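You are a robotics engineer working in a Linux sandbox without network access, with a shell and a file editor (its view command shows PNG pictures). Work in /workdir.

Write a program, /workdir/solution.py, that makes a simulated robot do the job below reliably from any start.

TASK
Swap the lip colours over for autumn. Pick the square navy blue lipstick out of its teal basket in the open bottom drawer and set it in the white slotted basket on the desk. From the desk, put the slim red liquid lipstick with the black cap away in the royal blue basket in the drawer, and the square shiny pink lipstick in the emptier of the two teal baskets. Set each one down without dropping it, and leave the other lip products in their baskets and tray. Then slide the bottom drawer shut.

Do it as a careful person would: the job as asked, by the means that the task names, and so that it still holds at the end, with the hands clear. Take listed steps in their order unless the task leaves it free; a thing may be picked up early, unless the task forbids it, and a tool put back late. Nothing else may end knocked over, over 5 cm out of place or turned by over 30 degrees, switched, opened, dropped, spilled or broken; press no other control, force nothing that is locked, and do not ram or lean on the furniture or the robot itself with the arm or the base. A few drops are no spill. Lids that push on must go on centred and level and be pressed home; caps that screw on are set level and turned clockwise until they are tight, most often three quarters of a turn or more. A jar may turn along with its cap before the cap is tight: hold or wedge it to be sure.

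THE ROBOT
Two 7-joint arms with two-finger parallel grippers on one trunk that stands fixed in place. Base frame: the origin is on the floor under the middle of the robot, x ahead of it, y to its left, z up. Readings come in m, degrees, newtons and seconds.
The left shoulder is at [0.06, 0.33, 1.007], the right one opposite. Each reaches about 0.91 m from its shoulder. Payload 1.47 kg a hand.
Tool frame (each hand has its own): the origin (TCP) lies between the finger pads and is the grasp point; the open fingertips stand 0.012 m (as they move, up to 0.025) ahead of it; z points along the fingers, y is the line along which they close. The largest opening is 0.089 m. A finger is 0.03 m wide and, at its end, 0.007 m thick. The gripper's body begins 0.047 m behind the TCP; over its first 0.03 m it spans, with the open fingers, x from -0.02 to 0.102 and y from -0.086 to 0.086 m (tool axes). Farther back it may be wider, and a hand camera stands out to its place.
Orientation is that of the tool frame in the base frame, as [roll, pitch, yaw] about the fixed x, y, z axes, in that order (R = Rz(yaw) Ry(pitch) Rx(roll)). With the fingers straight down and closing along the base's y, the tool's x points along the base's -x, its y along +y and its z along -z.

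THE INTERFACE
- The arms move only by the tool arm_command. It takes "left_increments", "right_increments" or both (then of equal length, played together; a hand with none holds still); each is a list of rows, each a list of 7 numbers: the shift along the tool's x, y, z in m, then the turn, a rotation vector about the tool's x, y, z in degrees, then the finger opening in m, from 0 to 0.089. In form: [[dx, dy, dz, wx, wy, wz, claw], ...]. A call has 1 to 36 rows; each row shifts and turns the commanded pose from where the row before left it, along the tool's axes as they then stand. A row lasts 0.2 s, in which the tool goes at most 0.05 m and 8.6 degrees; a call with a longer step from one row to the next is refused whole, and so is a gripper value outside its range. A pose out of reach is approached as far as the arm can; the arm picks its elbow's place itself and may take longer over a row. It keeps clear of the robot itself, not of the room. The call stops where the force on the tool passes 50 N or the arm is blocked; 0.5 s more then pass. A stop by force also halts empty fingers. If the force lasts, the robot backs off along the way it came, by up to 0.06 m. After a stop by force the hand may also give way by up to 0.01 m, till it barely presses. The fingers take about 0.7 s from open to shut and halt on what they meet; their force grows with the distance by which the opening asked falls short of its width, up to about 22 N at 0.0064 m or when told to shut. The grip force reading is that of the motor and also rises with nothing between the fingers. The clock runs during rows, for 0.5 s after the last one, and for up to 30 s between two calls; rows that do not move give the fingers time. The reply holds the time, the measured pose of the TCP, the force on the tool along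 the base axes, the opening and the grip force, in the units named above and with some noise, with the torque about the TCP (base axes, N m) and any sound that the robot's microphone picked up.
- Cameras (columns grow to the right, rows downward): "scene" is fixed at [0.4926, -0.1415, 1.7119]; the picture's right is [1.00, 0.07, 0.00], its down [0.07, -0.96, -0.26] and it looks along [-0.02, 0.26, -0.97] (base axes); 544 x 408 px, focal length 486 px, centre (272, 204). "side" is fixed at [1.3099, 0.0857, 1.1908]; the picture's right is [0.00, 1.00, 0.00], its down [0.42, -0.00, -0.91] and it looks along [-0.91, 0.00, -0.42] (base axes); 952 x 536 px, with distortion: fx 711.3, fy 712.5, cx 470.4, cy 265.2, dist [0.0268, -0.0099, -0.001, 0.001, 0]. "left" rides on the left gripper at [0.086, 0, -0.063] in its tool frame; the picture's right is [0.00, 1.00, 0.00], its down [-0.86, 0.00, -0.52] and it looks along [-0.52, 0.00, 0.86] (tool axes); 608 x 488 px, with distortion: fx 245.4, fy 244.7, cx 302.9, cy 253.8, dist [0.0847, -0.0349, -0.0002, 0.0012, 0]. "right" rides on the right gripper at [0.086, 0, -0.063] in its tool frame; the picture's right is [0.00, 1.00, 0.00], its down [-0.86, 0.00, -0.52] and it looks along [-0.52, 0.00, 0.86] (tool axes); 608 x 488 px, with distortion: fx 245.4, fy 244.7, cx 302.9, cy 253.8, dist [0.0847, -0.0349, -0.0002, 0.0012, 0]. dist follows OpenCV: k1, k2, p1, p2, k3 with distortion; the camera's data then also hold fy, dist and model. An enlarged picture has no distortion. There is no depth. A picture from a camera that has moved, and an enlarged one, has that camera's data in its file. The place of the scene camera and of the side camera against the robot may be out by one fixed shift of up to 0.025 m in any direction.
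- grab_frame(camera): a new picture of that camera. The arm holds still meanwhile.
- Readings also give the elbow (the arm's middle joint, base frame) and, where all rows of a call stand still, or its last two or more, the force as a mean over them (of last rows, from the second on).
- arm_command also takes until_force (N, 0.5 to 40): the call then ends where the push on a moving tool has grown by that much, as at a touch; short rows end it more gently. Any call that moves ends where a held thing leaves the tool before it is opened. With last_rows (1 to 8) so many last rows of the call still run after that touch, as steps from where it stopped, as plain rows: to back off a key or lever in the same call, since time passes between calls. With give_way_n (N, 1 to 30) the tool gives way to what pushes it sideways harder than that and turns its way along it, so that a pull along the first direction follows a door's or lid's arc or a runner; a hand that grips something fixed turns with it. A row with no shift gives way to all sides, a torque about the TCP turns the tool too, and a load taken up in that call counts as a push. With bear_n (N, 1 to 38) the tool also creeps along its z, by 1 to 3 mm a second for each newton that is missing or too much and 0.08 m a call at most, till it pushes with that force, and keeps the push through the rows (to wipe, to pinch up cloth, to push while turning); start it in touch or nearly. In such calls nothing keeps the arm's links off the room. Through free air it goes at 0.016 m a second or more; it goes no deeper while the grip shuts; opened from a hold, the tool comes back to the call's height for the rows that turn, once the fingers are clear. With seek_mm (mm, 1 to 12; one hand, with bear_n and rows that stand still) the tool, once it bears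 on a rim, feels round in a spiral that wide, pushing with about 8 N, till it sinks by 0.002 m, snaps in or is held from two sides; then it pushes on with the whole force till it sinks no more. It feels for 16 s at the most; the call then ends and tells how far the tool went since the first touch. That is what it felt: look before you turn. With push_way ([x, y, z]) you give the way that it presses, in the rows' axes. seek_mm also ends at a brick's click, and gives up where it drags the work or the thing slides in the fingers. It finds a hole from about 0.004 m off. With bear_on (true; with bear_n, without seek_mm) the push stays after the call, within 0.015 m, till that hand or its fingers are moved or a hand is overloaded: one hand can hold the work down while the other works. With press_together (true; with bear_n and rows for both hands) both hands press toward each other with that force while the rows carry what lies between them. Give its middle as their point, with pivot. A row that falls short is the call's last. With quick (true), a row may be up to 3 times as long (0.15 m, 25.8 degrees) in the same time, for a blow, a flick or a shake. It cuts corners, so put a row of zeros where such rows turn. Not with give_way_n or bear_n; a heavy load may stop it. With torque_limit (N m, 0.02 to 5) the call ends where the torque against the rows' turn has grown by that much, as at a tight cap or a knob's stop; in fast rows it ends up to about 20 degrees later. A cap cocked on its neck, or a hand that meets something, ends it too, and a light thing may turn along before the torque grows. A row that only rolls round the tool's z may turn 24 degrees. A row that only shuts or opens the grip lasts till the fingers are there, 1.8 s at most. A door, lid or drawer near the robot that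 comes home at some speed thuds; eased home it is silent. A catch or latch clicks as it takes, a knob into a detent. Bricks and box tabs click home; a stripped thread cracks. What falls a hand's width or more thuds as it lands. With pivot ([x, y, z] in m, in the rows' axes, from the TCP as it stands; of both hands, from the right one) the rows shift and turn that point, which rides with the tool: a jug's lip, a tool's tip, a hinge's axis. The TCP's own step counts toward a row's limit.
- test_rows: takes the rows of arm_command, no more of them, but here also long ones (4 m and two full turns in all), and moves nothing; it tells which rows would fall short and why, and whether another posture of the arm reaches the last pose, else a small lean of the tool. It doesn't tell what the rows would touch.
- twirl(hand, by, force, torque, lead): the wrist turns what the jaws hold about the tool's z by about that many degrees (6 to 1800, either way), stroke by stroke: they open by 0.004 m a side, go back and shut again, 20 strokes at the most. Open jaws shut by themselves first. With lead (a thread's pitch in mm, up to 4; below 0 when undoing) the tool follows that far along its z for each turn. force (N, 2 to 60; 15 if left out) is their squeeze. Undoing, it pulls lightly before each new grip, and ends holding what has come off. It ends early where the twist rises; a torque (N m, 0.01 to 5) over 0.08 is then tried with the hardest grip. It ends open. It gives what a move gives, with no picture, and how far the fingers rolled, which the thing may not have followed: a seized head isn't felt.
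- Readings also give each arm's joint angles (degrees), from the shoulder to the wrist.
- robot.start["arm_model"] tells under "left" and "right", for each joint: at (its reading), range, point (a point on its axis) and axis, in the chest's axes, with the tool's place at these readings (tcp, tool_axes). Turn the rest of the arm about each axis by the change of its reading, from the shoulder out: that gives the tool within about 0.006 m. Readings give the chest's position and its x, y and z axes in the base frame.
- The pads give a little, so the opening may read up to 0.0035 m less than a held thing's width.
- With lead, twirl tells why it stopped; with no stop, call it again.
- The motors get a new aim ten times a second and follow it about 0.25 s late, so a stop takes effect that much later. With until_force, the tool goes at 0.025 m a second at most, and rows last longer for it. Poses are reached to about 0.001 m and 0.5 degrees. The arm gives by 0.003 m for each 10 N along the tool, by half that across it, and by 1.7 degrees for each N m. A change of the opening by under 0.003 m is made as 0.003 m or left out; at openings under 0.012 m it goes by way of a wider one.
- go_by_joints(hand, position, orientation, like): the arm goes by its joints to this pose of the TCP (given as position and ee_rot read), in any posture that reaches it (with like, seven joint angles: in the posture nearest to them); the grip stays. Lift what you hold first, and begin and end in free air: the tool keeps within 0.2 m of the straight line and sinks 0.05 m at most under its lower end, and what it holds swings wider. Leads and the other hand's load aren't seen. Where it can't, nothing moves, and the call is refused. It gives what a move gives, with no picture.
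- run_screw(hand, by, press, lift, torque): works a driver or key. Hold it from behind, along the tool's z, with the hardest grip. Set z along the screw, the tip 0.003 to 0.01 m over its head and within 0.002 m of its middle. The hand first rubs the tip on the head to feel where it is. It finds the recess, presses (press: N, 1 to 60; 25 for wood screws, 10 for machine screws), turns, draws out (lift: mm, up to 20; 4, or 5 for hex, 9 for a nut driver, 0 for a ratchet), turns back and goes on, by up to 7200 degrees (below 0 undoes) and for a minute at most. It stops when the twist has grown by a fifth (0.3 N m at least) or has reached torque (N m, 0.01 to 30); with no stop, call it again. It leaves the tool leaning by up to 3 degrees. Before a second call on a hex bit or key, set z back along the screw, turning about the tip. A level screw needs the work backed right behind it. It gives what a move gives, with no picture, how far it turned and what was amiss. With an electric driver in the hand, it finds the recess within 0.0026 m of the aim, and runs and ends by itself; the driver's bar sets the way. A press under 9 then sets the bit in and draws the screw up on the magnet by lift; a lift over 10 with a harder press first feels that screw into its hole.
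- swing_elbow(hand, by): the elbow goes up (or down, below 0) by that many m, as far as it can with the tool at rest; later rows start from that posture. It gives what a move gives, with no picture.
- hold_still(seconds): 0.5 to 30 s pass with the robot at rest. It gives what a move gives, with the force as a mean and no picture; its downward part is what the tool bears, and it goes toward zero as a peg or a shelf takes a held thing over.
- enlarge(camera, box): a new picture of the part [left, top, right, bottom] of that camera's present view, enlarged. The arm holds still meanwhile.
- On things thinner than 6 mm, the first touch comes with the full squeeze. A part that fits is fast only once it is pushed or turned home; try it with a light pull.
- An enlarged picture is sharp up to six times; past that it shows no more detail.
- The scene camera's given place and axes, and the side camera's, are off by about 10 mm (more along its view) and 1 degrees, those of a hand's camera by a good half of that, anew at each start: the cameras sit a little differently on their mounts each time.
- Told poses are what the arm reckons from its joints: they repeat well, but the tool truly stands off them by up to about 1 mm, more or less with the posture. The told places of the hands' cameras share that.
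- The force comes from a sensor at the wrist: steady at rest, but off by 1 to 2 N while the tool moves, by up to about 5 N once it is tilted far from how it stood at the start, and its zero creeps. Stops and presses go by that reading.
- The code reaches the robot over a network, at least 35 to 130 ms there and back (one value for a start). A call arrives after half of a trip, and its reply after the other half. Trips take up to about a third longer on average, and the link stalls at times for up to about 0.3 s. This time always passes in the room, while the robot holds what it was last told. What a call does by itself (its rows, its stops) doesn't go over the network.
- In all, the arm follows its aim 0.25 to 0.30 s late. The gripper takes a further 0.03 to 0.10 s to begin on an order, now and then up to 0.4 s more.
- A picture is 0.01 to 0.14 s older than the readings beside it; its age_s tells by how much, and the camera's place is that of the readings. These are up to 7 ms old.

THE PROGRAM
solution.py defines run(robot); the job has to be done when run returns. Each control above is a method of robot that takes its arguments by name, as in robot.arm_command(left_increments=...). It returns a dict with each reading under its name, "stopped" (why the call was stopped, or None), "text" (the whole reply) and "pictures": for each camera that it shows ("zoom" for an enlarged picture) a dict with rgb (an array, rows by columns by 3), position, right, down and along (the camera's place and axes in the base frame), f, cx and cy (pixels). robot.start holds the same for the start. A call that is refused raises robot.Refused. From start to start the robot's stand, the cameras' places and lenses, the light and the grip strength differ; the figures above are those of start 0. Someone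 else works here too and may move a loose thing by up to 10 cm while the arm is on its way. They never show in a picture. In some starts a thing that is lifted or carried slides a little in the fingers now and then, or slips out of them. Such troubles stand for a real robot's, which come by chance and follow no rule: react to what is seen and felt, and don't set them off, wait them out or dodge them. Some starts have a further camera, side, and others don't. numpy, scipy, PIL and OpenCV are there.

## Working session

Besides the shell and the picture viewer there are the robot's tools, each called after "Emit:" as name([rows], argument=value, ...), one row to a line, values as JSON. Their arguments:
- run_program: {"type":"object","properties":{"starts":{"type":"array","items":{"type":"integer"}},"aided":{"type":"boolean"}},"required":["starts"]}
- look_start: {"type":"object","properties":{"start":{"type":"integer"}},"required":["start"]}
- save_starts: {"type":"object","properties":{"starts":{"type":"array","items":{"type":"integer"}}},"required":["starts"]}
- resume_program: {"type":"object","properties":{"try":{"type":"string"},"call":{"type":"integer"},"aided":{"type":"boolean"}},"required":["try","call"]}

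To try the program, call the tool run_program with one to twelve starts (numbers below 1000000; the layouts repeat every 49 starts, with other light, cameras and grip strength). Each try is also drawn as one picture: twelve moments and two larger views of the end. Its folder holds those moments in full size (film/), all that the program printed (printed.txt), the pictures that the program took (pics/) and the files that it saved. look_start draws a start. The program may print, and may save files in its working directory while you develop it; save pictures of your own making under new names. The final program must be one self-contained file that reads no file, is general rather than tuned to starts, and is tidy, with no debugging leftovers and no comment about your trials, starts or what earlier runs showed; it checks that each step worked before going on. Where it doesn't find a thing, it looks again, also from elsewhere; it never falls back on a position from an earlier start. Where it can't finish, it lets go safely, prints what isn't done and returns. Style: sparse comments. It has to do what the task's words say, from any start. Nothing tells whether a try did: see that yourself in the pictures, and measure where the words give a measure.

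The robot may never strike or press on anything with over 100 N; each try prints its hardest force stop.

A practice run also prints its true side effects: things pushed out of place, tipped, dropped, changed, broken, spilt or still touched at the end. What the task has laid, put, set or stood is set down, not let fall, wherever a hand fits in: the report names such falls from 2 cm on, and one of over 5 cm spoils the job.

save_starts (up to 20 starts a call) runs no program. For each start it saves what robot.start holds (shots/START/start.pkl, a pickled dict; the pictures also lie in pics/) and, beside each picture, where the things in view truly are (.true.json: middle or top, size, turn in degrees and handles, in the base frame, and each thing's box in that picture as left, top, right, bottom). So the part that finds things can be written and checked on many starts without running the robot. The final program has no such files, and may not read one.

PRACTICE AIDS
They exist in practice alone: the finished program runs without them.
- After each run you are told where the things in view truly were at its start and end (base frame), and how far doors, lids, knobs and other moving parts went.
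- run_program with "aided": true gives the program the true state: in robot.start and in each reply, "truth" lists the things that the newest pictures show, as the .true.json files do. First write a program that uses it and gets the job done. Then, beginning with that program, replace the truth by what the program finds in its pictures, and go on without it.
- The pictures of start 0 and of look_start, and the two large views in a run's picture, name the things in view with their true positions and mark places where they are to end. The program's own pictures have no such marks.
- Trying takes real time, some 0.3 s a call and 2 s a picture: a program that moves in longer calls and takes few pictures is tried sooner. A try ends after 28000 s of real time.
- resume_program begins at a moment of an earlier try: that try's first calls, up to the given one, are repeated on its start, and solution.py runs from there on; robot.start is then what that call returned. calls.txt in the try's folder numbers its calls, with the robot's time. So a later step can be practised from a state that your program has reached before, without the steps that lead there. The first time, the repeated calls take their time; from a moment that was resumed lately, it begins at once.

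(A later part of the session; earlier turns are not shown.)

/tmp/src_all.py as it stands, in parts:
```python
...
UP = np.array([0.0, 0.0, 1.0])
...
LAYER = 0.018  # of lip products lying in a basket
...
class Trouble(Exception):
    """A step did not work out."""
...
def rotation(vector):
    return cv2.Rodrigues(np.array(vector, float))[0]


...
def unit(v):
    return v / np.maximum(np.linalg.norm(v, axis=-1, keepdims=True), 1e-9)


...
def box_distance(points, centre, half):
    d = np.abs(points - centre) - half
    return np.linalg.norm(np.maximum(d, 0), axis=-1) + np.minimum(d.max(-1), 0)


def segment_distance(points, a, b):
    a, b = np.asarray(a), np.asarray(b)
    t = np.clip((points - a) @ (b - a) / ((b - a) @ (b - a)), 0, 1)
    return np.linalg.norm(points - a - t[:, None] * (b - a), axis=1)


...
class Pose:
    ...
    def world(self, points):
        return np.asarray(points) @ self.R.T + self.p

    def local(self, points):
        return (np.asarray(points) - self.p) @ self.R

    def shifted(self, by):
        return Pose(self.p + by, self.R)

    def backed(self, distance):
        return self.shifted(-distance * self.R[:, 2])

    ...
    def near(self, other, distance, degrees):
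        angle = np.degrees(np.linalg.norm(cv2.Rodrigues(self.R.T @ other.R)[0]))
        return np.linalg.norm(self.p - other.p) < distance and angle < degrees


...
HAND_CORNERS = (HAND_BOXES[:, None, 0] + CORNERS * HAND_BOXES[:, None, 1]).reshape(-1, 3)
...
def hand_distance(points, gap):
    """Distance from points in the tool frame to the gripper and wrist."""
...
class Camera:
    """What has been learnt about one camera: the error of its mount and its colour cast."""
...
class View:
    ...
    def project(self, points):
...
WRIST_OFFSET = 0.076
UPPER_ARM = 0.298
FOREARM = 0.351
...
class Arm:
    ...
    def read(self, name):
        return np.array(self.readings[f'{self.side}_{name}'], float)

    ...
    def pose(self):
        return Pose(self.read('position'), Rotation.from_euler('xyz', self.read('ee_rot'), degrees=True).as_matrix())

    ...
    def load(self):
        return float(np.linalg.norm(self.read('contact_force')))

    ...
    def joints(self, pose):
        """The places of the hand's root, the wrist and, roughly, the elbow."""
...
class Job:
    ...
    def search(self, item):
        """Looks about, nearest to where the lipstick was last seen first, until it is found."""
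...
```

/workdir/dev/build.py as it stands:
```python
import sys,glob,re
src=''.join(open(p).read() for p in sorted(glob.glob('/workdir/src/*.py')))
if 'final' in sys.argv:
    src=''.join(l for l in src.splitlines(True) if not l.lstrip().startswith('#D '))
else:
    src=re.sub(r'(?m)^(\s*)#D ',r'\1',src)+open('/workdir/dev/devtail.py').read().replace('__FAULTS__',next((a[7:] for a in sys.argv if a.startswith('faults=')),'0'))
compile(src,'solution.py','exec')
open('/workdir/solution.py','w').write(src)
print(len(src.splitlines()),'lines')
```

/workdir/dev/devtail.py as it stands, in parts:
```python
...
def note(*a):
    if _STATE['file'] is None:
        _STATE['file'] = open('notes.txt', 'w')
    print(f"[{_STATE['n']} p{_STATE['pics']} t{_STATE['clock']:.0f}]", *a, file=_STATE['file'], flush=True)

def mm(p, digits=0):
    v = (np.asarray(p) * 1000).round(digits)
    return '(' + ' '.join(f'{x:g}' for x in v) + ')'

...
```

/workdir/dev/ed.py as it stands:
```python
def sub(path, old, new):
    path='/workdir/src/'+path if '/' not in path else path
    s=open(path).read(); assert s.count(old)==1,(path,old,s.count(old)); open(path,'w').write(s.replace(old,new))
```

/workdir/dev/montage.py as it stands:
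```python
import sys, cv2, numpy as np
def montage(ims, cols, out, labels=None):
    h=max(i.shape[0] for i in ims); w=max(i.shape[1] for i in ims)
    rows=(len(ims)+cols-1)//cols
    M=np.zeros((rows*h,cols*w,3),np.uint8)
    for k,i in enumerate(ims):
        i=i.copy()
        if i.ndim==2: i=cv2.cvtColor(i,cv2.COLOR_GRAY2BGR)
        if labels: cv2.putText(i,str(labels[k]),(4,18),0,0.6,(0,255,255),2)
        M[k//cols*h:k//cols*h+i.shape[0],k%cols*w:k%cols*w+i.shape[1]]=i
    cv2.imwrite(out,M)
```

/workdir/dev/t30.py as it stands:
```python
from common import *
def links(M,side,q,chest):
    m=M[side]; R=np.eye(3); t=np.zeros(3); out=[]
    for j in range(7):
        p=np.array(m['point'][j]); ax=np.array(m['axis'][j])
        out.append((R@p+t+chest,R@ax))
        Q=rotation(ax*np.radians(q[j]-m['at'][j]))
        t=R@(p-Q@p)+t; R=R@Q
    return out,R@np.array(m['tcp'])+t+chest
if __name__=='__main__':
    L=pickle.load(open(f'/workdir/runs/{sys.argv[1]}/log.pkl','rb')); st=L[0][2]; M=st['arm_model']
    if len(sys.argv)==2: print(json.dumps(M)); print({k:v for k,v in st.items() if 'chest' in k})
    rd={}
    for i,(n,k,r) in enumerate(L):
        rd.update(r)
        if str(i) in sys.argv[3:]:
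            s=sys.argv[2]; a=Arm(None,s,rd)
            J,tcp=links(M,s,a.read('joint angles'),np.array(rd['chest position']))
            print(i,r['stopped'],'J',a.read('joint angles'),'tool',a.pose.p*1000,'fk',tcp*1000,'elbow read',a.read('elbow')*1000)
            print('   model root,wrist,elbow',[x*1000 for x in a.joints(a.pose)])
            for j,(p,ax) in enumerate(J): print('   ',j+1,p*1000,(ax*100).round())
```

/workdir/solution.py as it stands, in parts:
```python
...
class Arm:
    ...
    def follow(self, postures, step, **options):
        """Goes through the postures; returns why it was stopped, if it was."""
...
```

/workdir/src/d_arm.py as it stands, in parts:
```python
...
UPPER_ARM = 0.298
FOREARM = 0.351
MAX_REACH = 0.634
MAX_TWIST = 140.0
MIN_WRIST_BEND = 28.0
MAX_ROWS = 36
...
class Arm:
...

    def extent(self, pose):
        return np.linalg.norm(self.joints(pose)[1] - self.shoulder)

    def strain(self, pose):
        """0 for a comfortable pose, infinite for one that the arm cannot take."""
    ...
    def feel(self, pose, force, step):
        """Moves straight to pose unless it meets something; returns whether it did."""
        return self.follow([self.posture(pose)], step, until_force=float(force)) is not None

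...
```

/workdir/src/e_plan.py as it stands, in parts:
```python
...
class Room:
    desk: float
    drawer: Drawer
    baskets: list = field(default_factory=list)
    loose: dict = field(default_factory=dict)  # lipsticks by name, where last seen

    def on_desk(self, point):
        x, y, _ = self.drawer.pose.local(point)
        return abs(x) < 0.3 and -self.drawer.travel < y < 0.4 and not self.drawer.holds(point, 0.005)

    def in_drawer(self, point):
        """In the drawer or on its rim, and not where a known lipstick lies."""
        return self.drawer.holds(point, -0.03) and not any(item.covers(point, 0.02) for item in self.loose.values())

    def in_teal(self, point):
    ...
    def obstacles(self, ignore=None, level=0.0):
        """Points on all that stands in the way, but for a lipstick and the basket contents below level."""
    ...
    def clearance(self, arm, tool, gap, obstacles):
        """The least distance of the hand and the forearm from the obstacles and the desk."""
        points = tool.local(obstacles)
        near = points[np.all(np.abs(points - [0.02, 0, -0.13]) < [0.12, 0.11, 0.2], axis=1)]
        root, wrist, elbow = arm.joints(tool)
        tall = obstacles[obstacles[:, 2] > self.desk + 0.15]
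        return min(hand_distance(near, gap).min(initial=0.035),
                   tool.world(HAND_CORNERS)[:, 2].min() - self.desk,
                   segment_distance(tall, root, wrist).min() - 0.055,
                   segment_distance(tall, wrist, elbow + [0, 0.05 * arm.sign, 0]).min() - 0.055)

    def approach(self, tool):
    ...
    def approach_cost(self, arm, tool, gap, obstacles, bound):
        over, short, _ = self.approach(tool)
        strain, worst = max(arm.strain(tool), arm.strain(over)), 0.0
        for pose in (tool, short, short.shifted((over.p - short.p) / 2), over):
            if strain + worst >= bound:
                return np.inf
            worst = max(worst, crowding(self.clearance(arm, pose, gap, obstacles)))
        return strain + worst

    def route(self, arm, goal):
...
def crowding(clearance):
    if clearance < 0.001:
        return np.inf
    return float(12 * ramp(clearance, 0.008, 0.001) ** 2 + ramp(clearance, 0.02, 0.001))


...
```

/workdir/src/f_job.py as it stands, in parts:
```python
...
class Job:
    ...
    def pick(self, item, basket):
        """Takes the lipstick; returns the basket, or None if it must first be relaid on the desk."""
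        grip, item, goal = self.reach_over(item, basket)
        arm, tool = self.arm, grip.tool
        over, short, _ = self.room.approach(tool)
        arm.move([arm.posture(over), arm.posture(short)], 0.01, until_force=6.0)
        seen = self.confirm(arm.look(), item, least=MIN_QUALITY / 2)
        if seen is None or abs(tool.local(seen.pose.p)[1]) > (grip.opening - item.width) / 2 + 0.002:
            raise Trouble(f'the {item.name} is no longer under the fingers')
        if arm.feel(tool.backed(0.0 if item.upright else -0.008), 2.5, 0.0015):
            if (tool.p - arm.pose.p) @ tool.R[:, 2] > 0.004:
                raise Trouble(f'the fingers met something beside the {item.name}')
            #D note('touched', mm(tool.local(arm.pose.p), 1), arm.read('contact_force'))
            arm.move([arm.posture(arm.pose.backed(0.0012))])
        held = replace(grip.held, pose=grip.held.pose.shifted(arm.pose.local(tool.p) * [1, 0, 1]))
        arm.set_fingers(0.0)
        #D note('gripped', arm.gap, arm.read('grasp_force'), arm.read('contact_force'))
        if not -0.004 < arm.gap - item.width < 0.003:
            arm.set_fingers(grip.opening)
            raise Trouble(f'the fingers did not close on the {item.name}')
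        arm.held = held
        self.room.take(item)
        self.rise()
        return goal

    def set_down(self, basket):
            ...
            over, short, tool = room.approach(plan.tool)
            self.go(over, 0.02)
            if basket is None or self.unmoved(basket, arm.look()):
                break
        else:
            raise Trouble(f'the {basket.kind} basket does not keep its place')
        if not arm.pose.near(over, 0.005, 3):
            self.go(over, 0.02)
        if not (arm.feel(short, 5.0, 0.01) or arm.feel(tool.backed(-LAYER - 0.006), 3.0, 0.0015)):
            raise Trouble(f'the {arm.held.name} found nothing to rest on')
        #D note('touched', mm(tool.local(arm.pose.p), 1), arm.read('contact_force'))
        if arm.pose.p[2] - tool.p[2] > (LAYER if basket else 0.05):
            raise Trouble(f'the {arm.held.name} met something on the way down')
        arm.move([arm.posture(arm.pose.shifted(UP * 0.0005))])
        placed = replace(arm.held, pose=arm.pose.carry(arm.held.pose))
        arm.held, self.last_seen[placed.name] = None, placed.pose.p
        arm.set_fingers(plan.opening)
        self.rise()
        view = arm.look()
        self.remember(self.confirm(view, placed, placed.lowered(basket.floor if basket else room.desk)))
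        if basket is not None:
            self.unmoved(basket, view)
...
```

View /workdir/runs/016_start63020/film/07_244s.png

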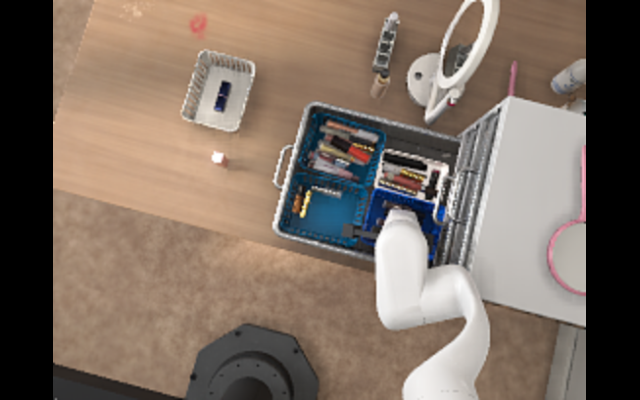

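```bash
cd /workdir/dev && ls ../shots | head -60 | tr '\n' ' '; ls ../shots/*/pics | grep -c side; sed -n 1,75p ../src/b_view.py; cat > t31.py <<'EOF'
from common import *
import re
for p in sorted(glob.glob('/workdir/runs/0*/notes.txt')):
    run=p.split('/')[-2]
    if run<'008': continue
    T=open(p).read().splitlines(); out=[]
    cal=[l for l in T if 'calibrated' in l]
    if not cal: continue
    for i,l in enumerate(T):
        m=re.search(r'set down (\w+) cost (\S+) p \((\S+) (\S+) (\S+)\) lean (\[.*\]) yaw (\S+)',l)
        if m and float(m[4])<-120 and 'open 0.025' in l:
            t=next((x for x in T[i+1:] if 'touched' in x),'')
            out.append(f"{m[1][0]} ({m[3]} {m[4]} {m[5]}) {m[6]} y{m[7]} "+(re.search(r'touched (\(.*?\))',t)[1] if t else ''))
    print(run,re.search(r'drawer (\(.*?\))',cal[0])[1],' | '.join(out))
EOF
python t31.py
```

```text
0 1 10 1000 11 12 12345 13 14 15 16 17 18 19 2 20 21 22 23 24 25 26 27 28 29 3 30 31 32 33 34 35 36 37 38 39 4 40 41 42 43 44 45 46 47 48 49 5 50 500001 51 6 7 8 9 98 168
# ---------------------------------------------------------------- pictures

# Likelihoods from a = log(R/G) and b = log(B/G), both relative to grey, and log brightness v.
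COLOURS = {
    'teal': lambda a, b, v: ramp(a, -0.36, -0.66) * ramp(b, 0.09, 0.22) * ramp(b, 0.58, 0.48),
    'blue': lambda a, b, v: ramp(a, -0.46, -0.76) * ramp(b, 0.48, 0.58),
    'white': lambda a, b, v: ramp(a - b, 0.26, 0.08) * ramp(abs(a + b), 0.14, 0.07) * ramp(v, 4.4, 4.8),
    'navy': lambda a, b, v: np.maximum(ramp(b, 0.28, 0.44) * ramp(a + b, -0.3, 0.1),
                                       ramp(b, 0.21, 0.36) * ramp(v, 3.55, 3.15) * ramp(a, -1.46, -1.06)),
    'red': lambda a, b, v: ramp(a, 0.3, 0.5) * ramp(b, -0.14, -0.04),
    'black': lambda a, b, v: ramp(v, 4.8, 4.45) * ramp(a, 0.22, 0.1) * ramp(a, -0.56, -0.26) * ramp(b, 0.31, 0.16),
    'pink': lambda a, b, v: np.maximum(ramp(a + b, 0.06, 0.17) * ramp(a, 1.09, 0.74) * ramp(a, -0.16, -0.01)
                                       * ramp(v, 4.0, 4.3), 0.7 * ramp(v, 5.45, 5.54) * ramp(a + b, -0.02, 0.04)),
    'glint': lambda a, b, v: ramp(a, -0.35, -0.15) * ramp(a, 0.9, 0.6) * ramp(b, -0.25, -0.12) * ramp(v, 3.9, 4.2),
}


class Camera:
    """What has been learnt about one camera: the error of its mount and its colour cast."""

    def __init__(self):
        self.mount = np.zeros(6)
        self.cast = np.zeros(2)


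class View:
    def __init__(self, picture, camera, tool=None, gap=OPEN, held=None):
        self.rgb = np.asarray(picture['rgb'], np.float32)
        self.camera, self.tool, self.gap, self.held = camera, tool, gap, held
        axes = np.array([picture['right'], picture['down'], picture['along']], float).T
        self.told = Pose(np.array(picture['position'], float), Rotation.from_matrix(axes).as_matrix())
        self.focal = np.array([picture['f'], picture.get('fy', picture['f'])])
        self.centre = np.array([picture['cx'], picture['cy']]) - 0.5
        self.dist = np.array(picture.get('dist', np.zeros(5)), float)
        self.likelihoods, self.counted = {}, 1.0
        self.set_mount(camera.mount)

    def set_mount(self, mount):
        self.pose = self.told.carry(Pose(mount[:3], rotation(mount[3:])))

    def project(self, points):
        q = self.pose.local(points)
        depth = np.maximum(q[..., 2], 1e-3)
        x, y = np.clip(q[..., 0] / depth, -9, 9), np.clip(q[..., 1] / depth, -9, 9)
        r2 = np.minimum(x * x + y * y, 2.9)
        k1, k2, p1, p2, k3 = self.dist
        gain = 1 + r2 * (k1 + r2 * (k2 + r2 * k3))
        return np.stack([x * gain + 2 * p1 * x * y + p2 * (r2 + 2 * x * x),
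                         y * gain + p1 * (r2 + 2 * y * y) + 2 * p2 * x * y], -1) * self.focal + self.centre

    def rays(self, pixels):
        matrix = np.array([[self.focal[0], 0, self.centre[0]], [0, self.focal[1], self.centre[1]], [0, 0, 1]])
        flat = cv2.undistortPoints(np.array(pixels, float).reshape(-1, 1, 2), matrix, self.dist)[:, 0]
        return unit(np.c_[flat, np.ones(len(flat))]) @ self.pose.R.T

    def on_level(self, pixels, z):
        rays = self.rays(pixels)
        return self.pose.p + rays * (z - self.pose.p[2]) / np.minimum(rays[:, 2:], -0.05)

    def sample(self, image, points):
        return read_pixels(image, self.project(points))

    @cached_property
    def logs(self):
        r, g, b = np.log(cv2.GaussianBlur(self.rgb, (0, 0), 0.7) + 4).transpose(2, 0, 1)
        return r - g, b - g, (r + g + b) / 3

    @cached_property
    def open_view(self):
        """1 where neither the gripper nor its load hides the room."""
        mask = np.ones(self.rgb.shape[:2], np.uint8)
        if self.tool is not None:
            boxes = [] if self.held is None else [self.held.pose.world(CORNERS * (self.held.half + 0.003))]
            for (a, b, radius, half), s in itertools.product(finger_links(self.gap)[:4], (1, -1)):
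                ends = np.array([[0, s * y, z] for y, z in (a, b)])[:, None]
008_start2 (705 14 791) r (625 -245 775) [ 9. -9.] y96 (0.6 -0.1 0.9)
008_start3 (600 14 791) l (545 -215 778) [ -0. -20.] y89 (-0.6 0.2 2.4)
008_start4 (604 113 792) l (534 -124 776) [ 8. -0.] y89 (0.3 0.5 1.6)
008_start5 (550 14 792) l (491 -217 777) [ -3. -20.] y81 (-0.8 1.5 2.4)
008_start6 (703 13 792) l (641 -213 778) [  7. -28.] y87 (-1 -0.3 1.7)
008_start7 (604 13 792) l (543 -216 777) [ -0. -20.] y89 (-1.1 -0.4 2.4)
009_start10 (699 13 792) r (626 -247 774) [ 9. -9.] y97 (-0.1 0.5 0.4)
009_start12 (604 114 792) l (534 -125 777) [ 8. -0.] y89 (0.3 1.8 1.3)
009_start13 (553 12 792) r (493 -220 778) [ -0. -10.] y89 (0.1 0.3 2.1)
009_start14 (699 13 791) l (641 -212 777) [  7. -28.] y87 (-0.9 0.5 1.8)
009_start15 (603 13 792) l (544 -216 777) [ -0. -20.] y89 (-0.1 -1 2.1)
009_start16 (600 112 792) 
009_start17 (549 13 792) r (494 -220 778) [ -0. -10.] y89 (0.3 0.2 2.4)
009_start18 (704 12 792) l (641 -213 777) [  7. -28.] y87 (-1.4 0.4 1.9)
009_start8 (599 114 791) l (524 -123 775) [ 8. -0.] y89 (0 0.3 1.9)
009_start9 (550 13 792) r (495 -220 778) [ -0. -10.] y89 (-0 1.2 2.2)
010_start20417 (699 13 792) l (641 -213 777) [  7. -28.] y87 (-1.1 -0.3 1.4)
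010_start305522 (604 11 793) l (544 -218 778) [ -0. -20.] y89 (0.4 0.8 1.5)
010_start640128 (604 14 791) l (544 -216 777) [ -0. -20.] y89 (-0.4 1.1 2.1)
010_start731 (599 12 791) l (543 -218 777) [ -0. -20.] y89 (0.5 1.3 1.5)
010_start88003 (603 13 791) l (543 -217 777) [ -0. -20.] y89 (-0.8 -0.4 2.5)
010_start9150 (552 -37 793) r (493 -265 777) [ -0. -20.] y89 (0.6 0.1 1.7)
011_start19 (604 13 792) r (533 -239 775) [  8. -10.] y88 (-0 -0.4 1.7)
011_start20 (599 114 792) 
011_start21 (554 14 792) r (494 -220 779) [ -0. -10.] y89 (-1 -0.3 -8.8) | r (478 -247 767) [ -0. -12.] y89 (-1 -0.3 -8.8)
011_start22 (703 13 792) r (625 -245 776) [ 9. -9.] y97 (-0.7 0.4 1.2)
012_start23 (600 13 792) l (544 -217 777) [ -0. -20.] y89 (-0.3 -0 2)
012_start24 (601 114 792) l (526 -122 776) [ 8. -0.] y89 (0.1 -0.6 2)
012_start25 (550 12 792) l (490 -217 777) [ -3. -20.] y81 (-0.5 0.5 2.3)
012_start26 (700 13 791) r (623 -246 776) [ 9. -9.] y96 (-0.9 0.8 -1.2) | r (625 -246 776) [ 9. -9.] y96 (-0.9 0.8 -1.2) | r (645 -205 776) [  1. -10.] y97 (-0.9 0.8 -1.2) | r (644 -220 776) [ -0. -10.] y88 (-0.9 0.8 -1.2) | r (625 -246 777) [ 9. -9.] y96 (0.2 -0.2 -2.3) | r (625 -246 777) [ 9. -9.] y96 (0.2 -0.2 -2.3) | r (648 -218 777) [ -8. -10.] y90 (0.2 -0.2 -2.3)
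013_start26 (700 13 791) r (624 -248 776) [ 9. -9.] y96 (-0.8 0.3 1.6)
013_start27 (602 14 791) r (545 -219 778) [ -0. -10.] y89 (-0.1 0.1 2.6)
013_start30 (701 12 791) 
013_start34 (599 14 791) r (543 -220 779) [ -0. -10.] y89 (-0.6 -0.4 2.4)
014_start28 (601 114 792) l (526 -124 776) [ 8. -0.] y89 (0.1 0.3 1.5)
014_start30 (701 12 791) l (630 -211 777) [  3. -29.] y-101 (1.2 -1 2.5)
014_start39 (601 13 792) l (544 -216 777) [ -0. -20.] y89 (-0.6 0.3 2)
014_start44 (552 -37 793) r (494 -266 777) [ -0. -20.] y89 (-0.2 -0.2 2.1)
015_start31 (552 -37 791) r (495 -266 777) [ -0. -20.] y89 (-1 -0.2 1.3) | r (495 -250 778) [ -0. -28.] y89 (-0.5 -0.1 -8.3) | r (494 -289 773) [ -1. -22.] y89 (-0.1 0.5 -3)
015_start32 (551 13 791) l (485 -235 775) [  6. -11.] y80 (-0.4 -0 1.3)
015_start33 (701 14 791) 
015_start48 (601 14 792) l (545 -215 777) [ -0. -20.] y89 (-0.8 0.6 2)
017_start63020 (700 12 792) r (624 -247 775) [ 9. -9.] y96 (3.2 4.8 -22.5) | r (624 -247 777) [ 9. -9.] y96 (1.8 2.7 -20) | r (624 -246 778) [  8. -10.] y88 (6.3 1.9 -6.1)
017_start630591 (701 13 793) r (626 -247 775) [ 9. -9.] y97 (-0.6 0.3 -22.9) | r (625 -247 777) [ 9. -9.] y97 (2.3 5.9 -21.3) | r (635 -233 778) [  6. -11.] y81 (-0.9 -0 2.3)
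```

```bash
cd /workdir/dev && python t30.py 013_start26 right $(grep -A12 "set down right" ../runs/013_start26/notes.txt | grep touched | head -1 | sed 's/\[\([0-9]*\) .*/\1/') | grep -v "^    [1237]"; python t30.py 009_start10 right $(grep -A12 "set down right.*-247" ../runs/009_start10/notes.txt | grep touched | head -1 | sed 's/\[\([0-9]*\) .*/\1/') | grep -v "^    [1237]"
cat > t32.py <<'EOF'
from t30 import *
ims=[]
for s in sys.argv[1:]:
    st=pickle.load(open(f'/workdir/shots/{s}/start.pkl','rb'))
    if 'side' not in st['pictures']: print(s,'no side'); continue
    v=View(st['pictures']['side'],Camera()); im=v.rgb[...,::-1].astype(np.uint8).copy()
    for side in ('left','right'):
        J,tcp=links(st['arm_model'],side,st[side+'_joint angles'],np.array(st['chest position']))
        P=lambda p:tuple(v.project(np.array(p)).round().astype(int))
        for a,b in zip(J,J[1:]+[(tcp,0)]): cv2.line(im,P(a[0]),P(b[0]),(0,255,0),1)
        for d in np.arange(-0.14,0.141,0.02): cv2.circle(im,P(J[5][0]+d*J[5][1]),2,(0,0,255) if d<0 else (255,0,0),-1)
    ims.append(im)
cv2.imwrite('/tmp/arms.png',np.vstack(ims[:2]))
EOF
python t32.py 0 1 2 3 4 5
```

```text
62 stopped in row 17 (right hand): the force on the tool changed by as much as was asked; the commanded pose now lies on the row's line, as far along as the tool got J [ 48.2  38.5 -39.4 111.5  23.   32.4 -98.6] tool [ 624.2 -248.5  774.3] fk [ 623.8 -247.7  774.2] elbow read [ 227.9 -192.8 1211. ]
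   model root,wrist,elbow [array([ 584.6, -210.2, 1015.1]), array([ 511.4, -228.4, 1006. ]), array([ 249.9, -287.3, 1232.6])]
    4 [ 227.5 -192.5 1211. ] [-25.  89. -40.]
    5 [ 509.4 -207.6 1002.2] [ 66. -14. -73.]
    6 [ 509.4 -207.6 1002.2] [  5.  99. -15.]
54 stopped in row 17 (right hand): the force on the tool changed by as much as was asked; the commanded pose now lies on the row's line, as far along as the tool got J [ 48.2  38.9 -39.6 111.   23.9  32.7 -99.5] tool [ 626.1 -247.5  774.1] fk [ 626.  -247.7  774.1] elbow read [ 229.1 -192.2 1209.9]
   model root,wrist,elbow [array([ 586.4, -210.6, 1015.1]), array([ 513.2, -228.8, 1005.8]), array([ 251. , -287.4, 1231.7])]
    4 [ 228.7 -191.9 1209.5] [-24.  88. -40.]
    5 [ 511.6 -207.8 1002.2] [ 67. -15. -73.]
    6 [ 511.6 -207.8 1002.2] [  6.  99. -14.]
```

View /tmp/arms.png

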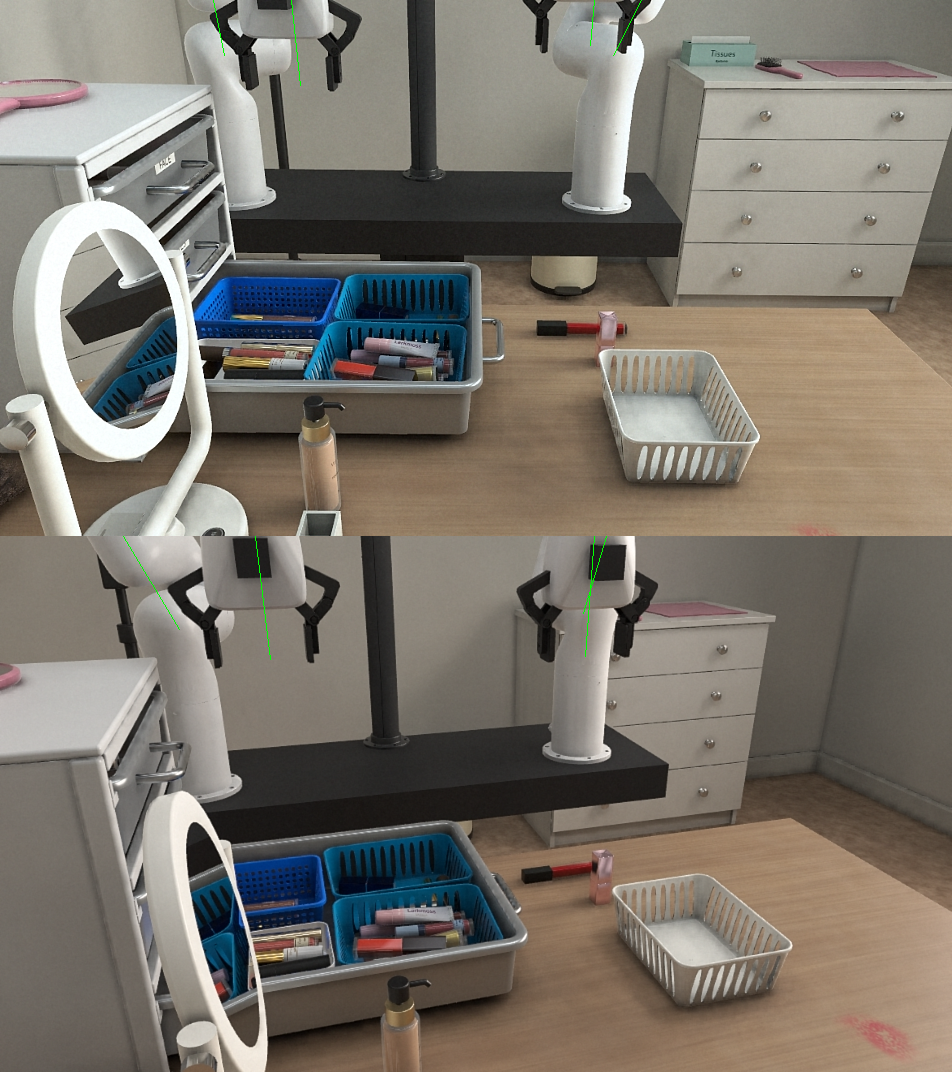

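```bash
cd /workdir && python - <<'EOF'
import glob,re
src=''.join(open(p).read() for p in sorted(glob.glob('/workdir/src/*.py')))
src+='''

import pickle
def run(robot):
    rd=dict(robot.start); out=[]
    L,R=[Arm(robot,s,rd) for s in ('left','right')]
    R.opening=0.0
    def snap(*cams):
        for c in cams:
            try:
                r=robot.grab_frame(camera=c)
            except robot.Refused as e:
                print(c,e); continue
            out.append((c,dict(rd),r['pictures'][c]))
    snap('scene','side')
    for p,lean,yaw in (([0.36,0.16,1.10],[15,-55],-60),([0.30,0.10,1.02],[25,-60],-50)):
        print(L.follow([np.array(p+lean+[yaw],float)],0.03))
        snap('left')
    print(L.follow([np.array([0.40,0.2,1.0,0,0,-60.])],0.03))
    print(L.follow([np.array([0.56,0.14,0.93,0,0,-60.])],0.03))
    snap('scene','side')
    pickle.dump(out,open('probe.pkl','wb'))
'''
open('/workdir/solution.py','w').write(src)
EOF
```

```text
(no output)
```

Emit:
resume_program(try="017_start63020", call=53, aided=true)

```text
start 63020: the program ran to its end; ended at 139 s after 10 calls; force stops 0; side effects: liquid red is still touched; picture: runs/018_start63020/film.png
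truly, at the start (base frame, m): navy-cased mocha lipstick middle [0.609, -0.098, 0.74], turned 163.0 degrees; white basket top [0.82, 0.2, 0.722], turned -90.0 degrees; red liquid lipstick middle [0.61, 0.156, 0.728], turned 180.0 degrees; blue basket top [0.643, -0.247, 0.73], turned 179.0 degrees; pink-cased rose lipstick middle [0.68, 0.16, 0.735], turned 180.0 degrees; nudes basket top [0.632, -0.083, 0.73], turned -179.0 degrees; lip drawer middle [0.7, -0.183, 0.747], slid to 0.32 (shut 0.0, open 0.32); beige concealer middle [0.61, -0.398, 0.928], turned 180.0 degrees; beige concealer cap middle [0.61, -0.419, 0.928], turned 180.0 degrees; nude lip liner middle [0.598, -0.415, 0.828], turned 180.0 degrees; teal-cased black mascara middle [0.625, -0.401, 0.832], turned 180.0 degrees; copper lip gloss cap middle [0.617, -0.258, 0.738], turned 177.0 degrees; copper lip gloss middle [0.618, -0.237, 0.738], turned 177.0 degrees; blue basket middle [0.643, -0.247, 0.756], turned 179.0 degrees; plum liquid lipstick cap middle [0.638, -0.259, 0.738], turned 177.0 degrees; plum liquid lipstick middle [0.639, -0.237, 0.738], turned 177.0 degrees
truly, at the end (base frame, m): navy-cased mocha lipstick middle [0.805, 0.199, 0.732], turned -90.0 degrees; white basket top [0.82, 0.2, 0.722], turned -90.0 degrees; red liquid lipstick middle [0.627, -0.257, 0.777], turned 7.0 degrees; blue basket top [0.643, -0.247, 0.73], turned 179.0 degrees; pink-cased rose lipstick middle [0.68, 0.16, 0.735], turned 180.0 degrees; nudes basket top [0.633, -0.083, 0.73], turned -178.0 degrees; lip drawer middle [0.7, -0.183, 0.747], slid to 0.32 (shut 0.0, open 0.32); red liquid lipstick cap middle [0.625, -0.238, 0.777], turned 7.0 degrees; blue basket middle [0.643, -0.247, 0.756],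 turned 179.0 degrees; copper lip gloss middle [0.618, -0.237, 0.738], turned 177.0 degrees; plum liquid lipstick middle [0.639, -0.237, 0.738], turned 177.0 degrees; black-cased dark red lipstick middle [0.663, -0.225, 0.739], turned 177.0 degrees; copper lip gloss cap middle [0.617, -0.258, 0.738], turned 177.0 degrees; black-cased dark red lipstick cap middle [0.66, -0.267, 0.739], turned 177.0 degrees; plum liquid lipstick cap middle [0.638, -0.259, 0.738], turned 177.0 degrees; wine liquid lipstick middle [0.679, -0.237, 0.738], turned 177.0 degrees
truly, parts that move: lip drawer slides from 0 (shut) to 320 (open) mm: 320 at the start, 320 to 320 on the way, 320 at the end; clear-capped taupe lipstick sleeve turns from 0 (shut) to 540 (open) degrees: 0 at the start, 0 to 0 on the way, 0 at the end
None
None
None
None
```

```bash
cd /workdir/dev && ls ../runs/018_start63020 ../runs/018_start63020/pics && cat ../runs/018_start63020/printed.txt && cat > t33.py <<'EOF'
from t30 import *
M=pickle.load(open('/workdir/runs/017_start63020/log.pkl','rb'))[0][2]['arm_model']
out=pickle.load(open('/workdir/runs/018_start63020/probe.pkl','rb'))
ims=[]
for c,rd,pic in out:
    v=View(pic,Camera()); S=640/v.rgb.shape[1] if c!='side' else 640/952
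    im=cv2.resize(v.rgb[...,::-1].astype(np.uint8),None,fx=S,fy=S)
    for side in ('left','right'):
        if c==side: continue
        J,tcp=links(M,side,rd[side+'_joint angles'],np.array(rd['chest position']))
        P=lambda p:tuple(int(x) for x in (v.project(np.array(p))*S).round())
        for a,b in zip(J[2:],J[3:]+[(tcp,0)]): cv2.line(im,P(a[0]),P(b[0]),(0,255,0),1)
        for d in np.arange(-0.14,0.141,0.02): cv2.circle(im,P(J[5][0]+d*J[5][1]),2,(0,0,255) if d<0 else (255,0,0),-1)
    can=np.zeros((520,640,3),np.uint8); can[:im.shape[0],:im.shape[1]]=im[:520]; ims.append(can)
while len(ims)%2: ims.append(ims[0]*0)
cv2.imwrite('/tmp/arms.png',np.vstack([np.hstack(ims[i:i+2]) for i in range(0,len(ims),2)]))
print([c for c,_,_ in out])
EOF
python t33.py
```

```text
../runs/018_start63020:
calls.txt
film
film.png
pics
printed.txt
probe.pkl
solution.py

../runs/018_start63020/pics:
071_scene.json
071_scene.png
072_side.json
072_side.png
074_left.json
074_left.png
076_left.json
076_left.png
080_scene.json
080_scene.png
081_side.json
081_side.png
None
None
None
None
['scene', 'side', 'left', 'left', 'scene', 'side']
```

View /tmp/arms.png

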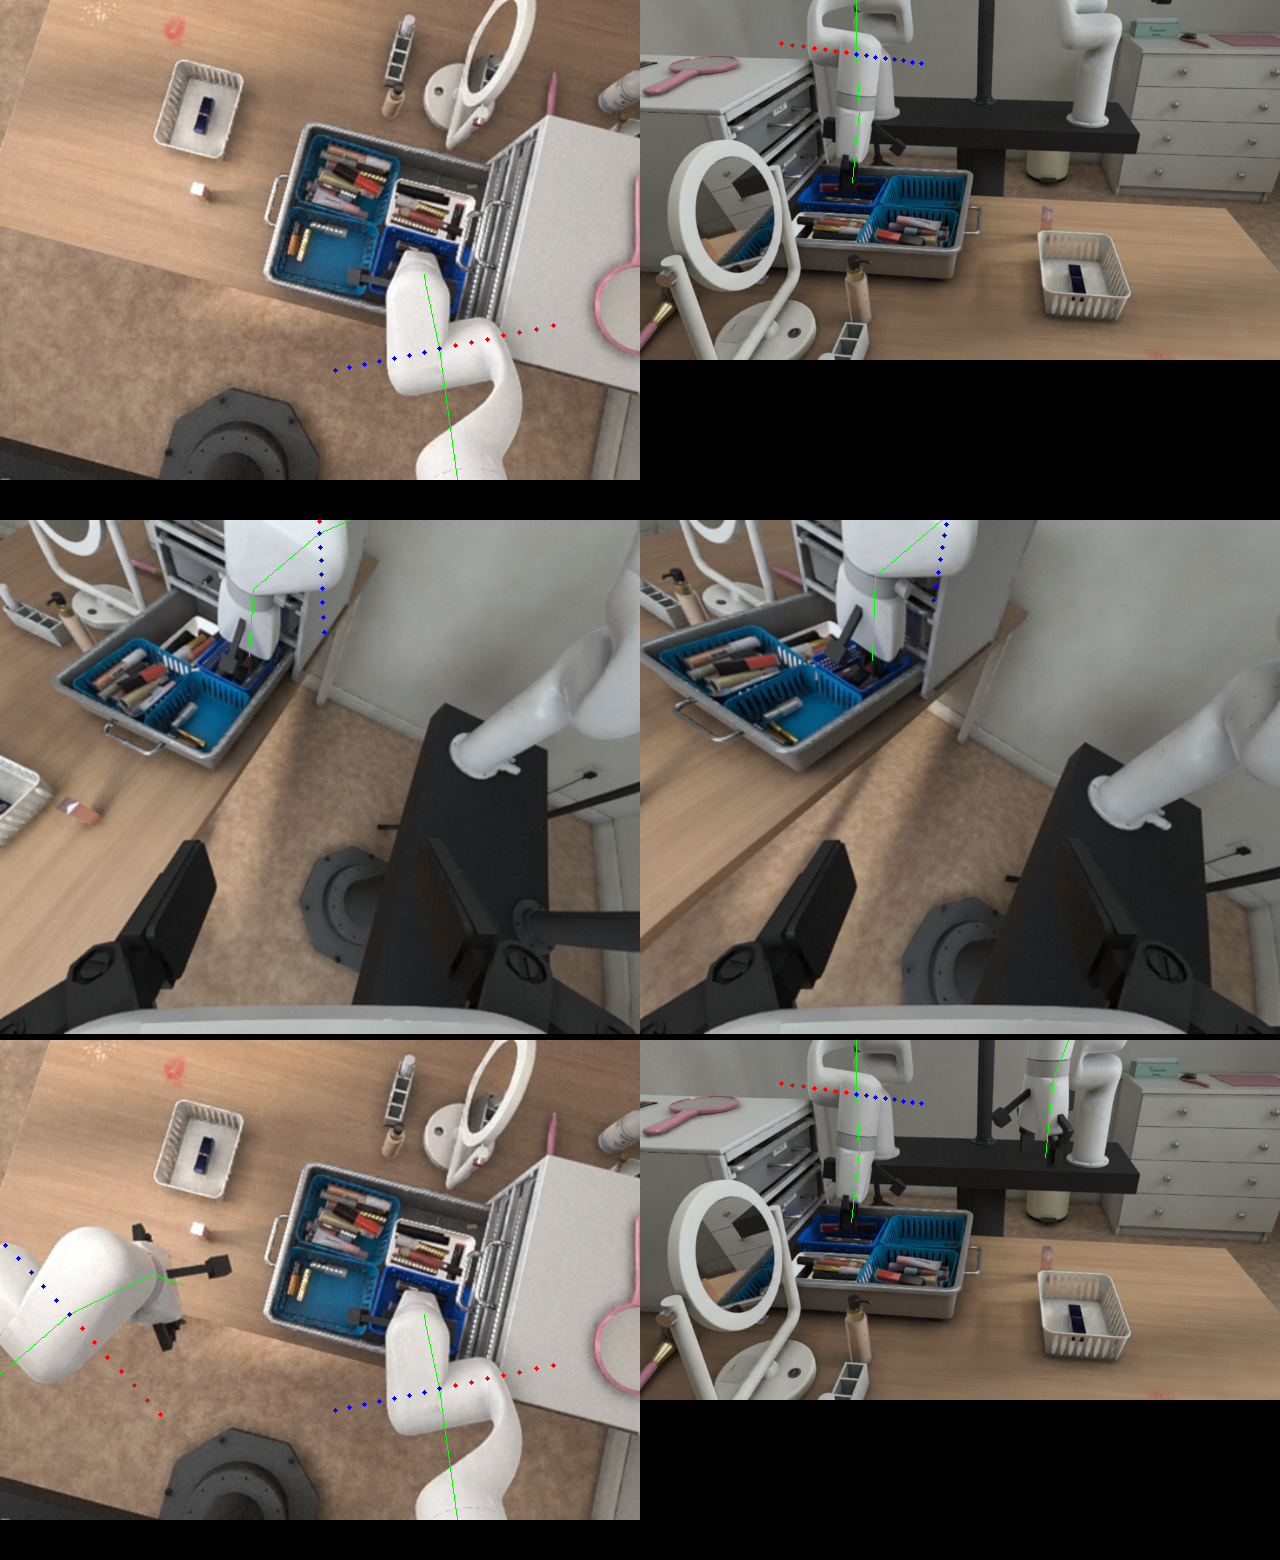

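```bash
cd /workdir/dev && cat > t34.py <<'EOF'
from t30 import *
def refined(a,pose,n):
    root,wrist,elbow=a.joints(pose); f=pose.R[:,2]
    for _ in range(n):
        level=unit(np.cross(UP,wrist-a.shoulder))
        ax5=rotation(level*np.radians(12.7))@unit(wrist-elbow)
        hinge=unit(np.cross(f,ax5))*np.sign(np.cross(f,ax5)@level)
        wrist=root-WRIST_OFFSET*unit(ax5-(ax5@f)*f)
        reach,line=np.linalg.norm(wrist-a.shoulder),unit(wrist-a.shoulder)
        along=(reach**2+UPPER_ARM**2-FOREARM**2)/(2*reach)
        elbow=a.shoulder+along*line+np.sqrt(max(UPPER_ARM**2-along**2,0))*unit(UP-line[2]*line)
    return wrist,wrist+0.06*a.sign*hinge
for p in sorted(glob.glob('/workdir/runs/01[457]*/log.pkl')):
    L=pickle.load(open(p,'rb')); M=L[0][2]['arm_model']; rd={}
    tr=L[0][2]['truth']; tr=tr['things'] if isinstance(tr,dict) else tr
    D=np.array(next(t['centre'] for t in tr if t['name']=='lip drawer'))
    c=np.array([D[0],D[1]+0.195-0.32-0.2,0.87]); h=np.array([0.16,0.2,0.15])
    rows=[]
    for i,(n,k,r) in enumerate(L):
        rd.update(r)
        if n!='arm_command' or i<5: continue
        s=[x for x in k if x.endswith('increments')][0].split('_')[0]; a=Arm(None,s,rd)
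        J,_=links(M,s,a.read('joint angles'),np.array(rd['chest position']))
        end=J[5][0]+0.06*a.sign*J[5][1]
        gap=box_distance(np.linspace(J[5][0],end,8),c,h).min()-0.045
        rows.append((gap,i,s,a.read('joint angles')[[2,4,5]],[((refined(a,a.pose,m)[1]-end)*1000).round() for m in (1,2,4)]))
    rows.sort(key=lambda r:r[0]); print(p.split('/')[-2],D[:2]*1000)
    seen=set()
    for g,i,s,q,e in rows:
        if g<0.06 and i//10 not in seen:
            seen.add(i//10); print(f'    {i} {s} gap {g*1000:.0f} j356 {q.round()} err',*e)
EOF
python t34.py
```

```text
014_start28 [600. -83.]
014_start30 [ 700. -183.]
014_start39 [ 600. -183.]
014_start44 [ 550. -233.]
    62 right gap 43 j356 [ 10. -33.  44.] err [ 2. -1.  0.] [-6.  1. -0.] [-5.  1. -0.]
015_start31 [ 550. -233.]
    132 right gap 32 j356 [  2. -32.  44.] err [ 6. -1.  0.] [-2.  0. -0.] [-1. -0.  0.]
    123 right gap 33 j356 [-1. 18. 33.] err [-2.  3.  0.] [ 1. -2. -0.] [ 1. -1. -0.]
015_start32 [ 550. -183.]
015_start33 [ 700. -183.]
015_start48 [ 600. -183.]
017_start63020 [ 700. -183.]
    96 right gap -19 j356 [  6. -24.  36.] err [-0.  0.  0.] [-5.  2. -1.] [-4.  2. -1.]
    54 right gap -16 j356 [  5. -23.  34.] err [0. 0. 1.] [-5.  2. -0.] [-4.  2. -0.]
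    74 right gap -15 j356 [  6. -24.  35.] err [-1. -1. -0.] [-6.  1. -1.] [-5.  1. -1.]
017_start630591 [ 700. -183.]
    53 right gap -16 j356 [  5. -22.  36.] err [-0.  0.  0.] [-5.  2. -1.] [-4.  2. -1.]
    73 right gap -15 j356 [  6. -24.  34.] err [-0.  0.  0.] [-5.  2. -1.] [-4.  2. -1.]
    93 right gap -12 j356 [  5. -23.  41.] err [-1.  0. -0.] [-4.  2. -1.] [-4.  2. -1.]
```

```bash
cd /workdir && python - <<'EOF'
import sys; sys.path.insert(0,'dev')
from ed import sub
sub('d_arm.py',"""FOREARM = 0.351
""","""FOREARM = 0.351
FOREARM_KINK = 12.7  # between its axis and the line from elbow to wrist
FOREARM_BULGE = 0.06
""")
sub('d_arm.py',"""    def extent(self, pose):""","""    def bars(self, pose):
        \"\"\"The wrist and the forearm, which bulges to the outer side, as bars: start, end, radius.\"\"\"
        root, wrist, elbow = self.joints(pose)
        fingers, left = pose.R[:, 2], unit(np.cross(UP, wrist - self.shoulder))
        hinge = unit(np.cross(rotation(np.radians(FOREARM_KINK) * left) @ (wrist - elbow), fingers))
        wrist = root - WRIST_OFFSET * np.cross(fingers, hinge)
        bulge = wrist + FOREARM_BULGE * self.sign * hinge
        return (root, wrist, 0.055), (wrist, bulge, 0.045), (bulge, elbow, 0.045), (wrist, elbow, 0.055)

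    def extent(self, pose):""")
sub('e_plan.py',"""        root, wrist, elbow = arm.joints(tool)
        tall = obstacles[obstacles[:, 2] > self.desk + 0.15]
        return min(hand_distance(near, gap).min(initial=0.035),
                   tool.world(HAND_CORNERS)[:, 2].min() - self.desk,
                   segment_distance(tall, root, wrist).min() - 0.055,
                   segment_distance(tall, wrist, elbow + [0, 0.05 * arm.sign, 0]).min() - 0.055)
""","""        bars = arm.bars(tool)
        tall = obstacles[obstacles[:, 2] > min(start[2] for start, _, _ in bars) - 0.09]
        return min(hand_distance(near, gap).min(initial=0.035),
                   tool.world(HAND_CORNERS)[:, 2].min() - self.desk,
                   *(segment_distance(tall, start, end).min(initial=1.0) - radius for start, end, radius in bars))
""")
sub('e_plan.py',"""    loose: dict = field(default_factory=dict)  # lipsticks by name, where last seen
""","""    loose: dict = field(default_factory=dict)  # lipsticks by name, where last seen
    snags: list = field(default_factory=list)  # arms and the poses on whose way they met something
""")
sub('e_plan.py',"""        strain, worst = max(arm.strain(tool), arm.strain(over)), 0.0
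        for pose in (tool, short, short.shifted((over.p - short.p) / 2), over):
            if strain + worst >= bound:
                return np.inf
            worst = max(worst, crowding(self.clearance(arm, pose, gap, obstacles)))
        return strain + worst
""","""        cost, worst = max(arm.strain(tool), arm.strain(over)), 0.0
        cost += 3 * sum(other is arm and tool.near(snag, 0.03, 12) for other, snag in self.snags)
        for pose in (tool, short, short.shifted((over.p - short.p) / 2), over):
            if cost + worst >= bound:
                return np.inf
            worst = max(worst, crowding(self.clearance(arm, pose, gap, obstacles)))
        return cost + worst
""")
sub('f_job.py',"""            if (tool.p - arm.pose.p) @ tool.R[:, 2] > 0.004:
                raise""","""            if (tool.p - arm.pose.p) @ tool.R[:, 2] > 0.004:
                self.room.snags.append((arm, tool))
                raise""")
sub('f_job.py',"""        if not (arm.feel(short, 5.0, 0.01) or arm.feel(tool.backed(-LAYER - 0.006), 3.0, 0.0015)):
            raise Trouble(f'the {arm.held.name} found nothing to rest on')
        #D note('touched', mm(tool.local(arm.pose.p), 1), arm.read('contact_force'))
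        if arm.pose.p[2] - tool.p[2] > (LAYER if basket else 0.05):
            raise Trouble(f'the {arm.held.name} met something on the way down')
""","""        deep = tool.backed(-LAYER - 0.006)
        if not (arm.feel(short, 5.0, 0.01) or arm.feel(deep, 3.0, 0.0015)):
            raise Trouble(f'the {arm.held.name} found nothing to rest on')
        #D note('touched', mm(tool.local(arm.pose.p), 1), arm.read('contact_force'))
        aside = min(segment_distance(arm.pose.p[None], short.p, end.p)[0] for end in (over, deep))
        if aside > 0.004 or arm.pose.p[2] - tool.p[2] > (LAYER if basket else 0.05):
            room.snags.append((arm, tool))
            raise Trouble(f'the hand met something on its way down with the {arm.held.name}')
""")
EOF
grep -n "snags" src/*.py | wc -l; ls dev; python - <<'EOF'
import re,glob
# sideways offsets at every logged touch, to check the 4 mm limit
import numpy as np
v=[]
for p in glob.glob('/workdir/runs/0*/notes.txt'):
    if p.split('/')[-2]<'008' or '017' in p: continue
    T=open(p).read().splitlines(); mode=None
    for l in T:
        if 'set down' in l: mode='s'
        elif '] grip ' in l: mode='g'
        m=re.search(r'touched \((\S+) (\S+) (\S+)\)',l)
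        if m and mode=='s': v.append((np.hypot(float(m[1]),float(m[2])),p.split('/')[-2],l[:60]))
v.sort(reverse=True); print(len(v)); [print(round(a,1),b,c) for a,b,c in v[:8]]
EOF
```

```text
4
build.py
cal.py
cal2.py
col.py
common.py
data.py
devtail.py
ed.py
lib0.py
m0.png
m1.png
mc.py
montage.py
mounts.pkl
n.sh
pics.py
t1.py
t10.py
t11.py
t12.py
t13.py
t14.py
t15.py
t16.py
t17.py
t2.py
t20.py
t21.py
t22.py
t23.py
t24.py
t25.py
t26.py
t3.py
t30.py
t31.py
t32.py
t33.py
t34.py
t4.py
t5.py
t6.py
t7.py
t8.py
t9.py
v1.py
wire.py
wire2.py
123
1.8 009_start12 [45 p17 t103] touched (0.3 1.8 1.3) [-0.1 -0.2  0.4]
1.7 008_start5 [45 p17 t101] touched (-0.8 1.5 2.4) [ 0.5 -0.1  0.8]
1.6 013_start34 [31 p12 t70] touched (1.3 0.9 0.9) [ 0.   0.7 -0.1]
1.6 014_start30 [52 p17 t149] touched (1.2 -1 2.5) [-0.3  0.1  0.9]
1.5 011_start20 [71 p23 t183] touched (-1.5 -0.2 2.6) [ 0.5 -0.6  0.6]
1.5 010_start9150 [27 p11 t58] touched (0.1 1.5 -2.9) [0. 0. 0.]
1.5 012_start26 [119 p41 t309] touched (1.2 0.9 0.5) [0.1 0.6 0.1]
1.5 009_start18 [45 p17 t103] touched (-1.4 0.4 1.9) [ 0.1 -0.8  1.6]
```

```bash
cd /workdir && python dev/build.py
```

```text
1707 lines
```

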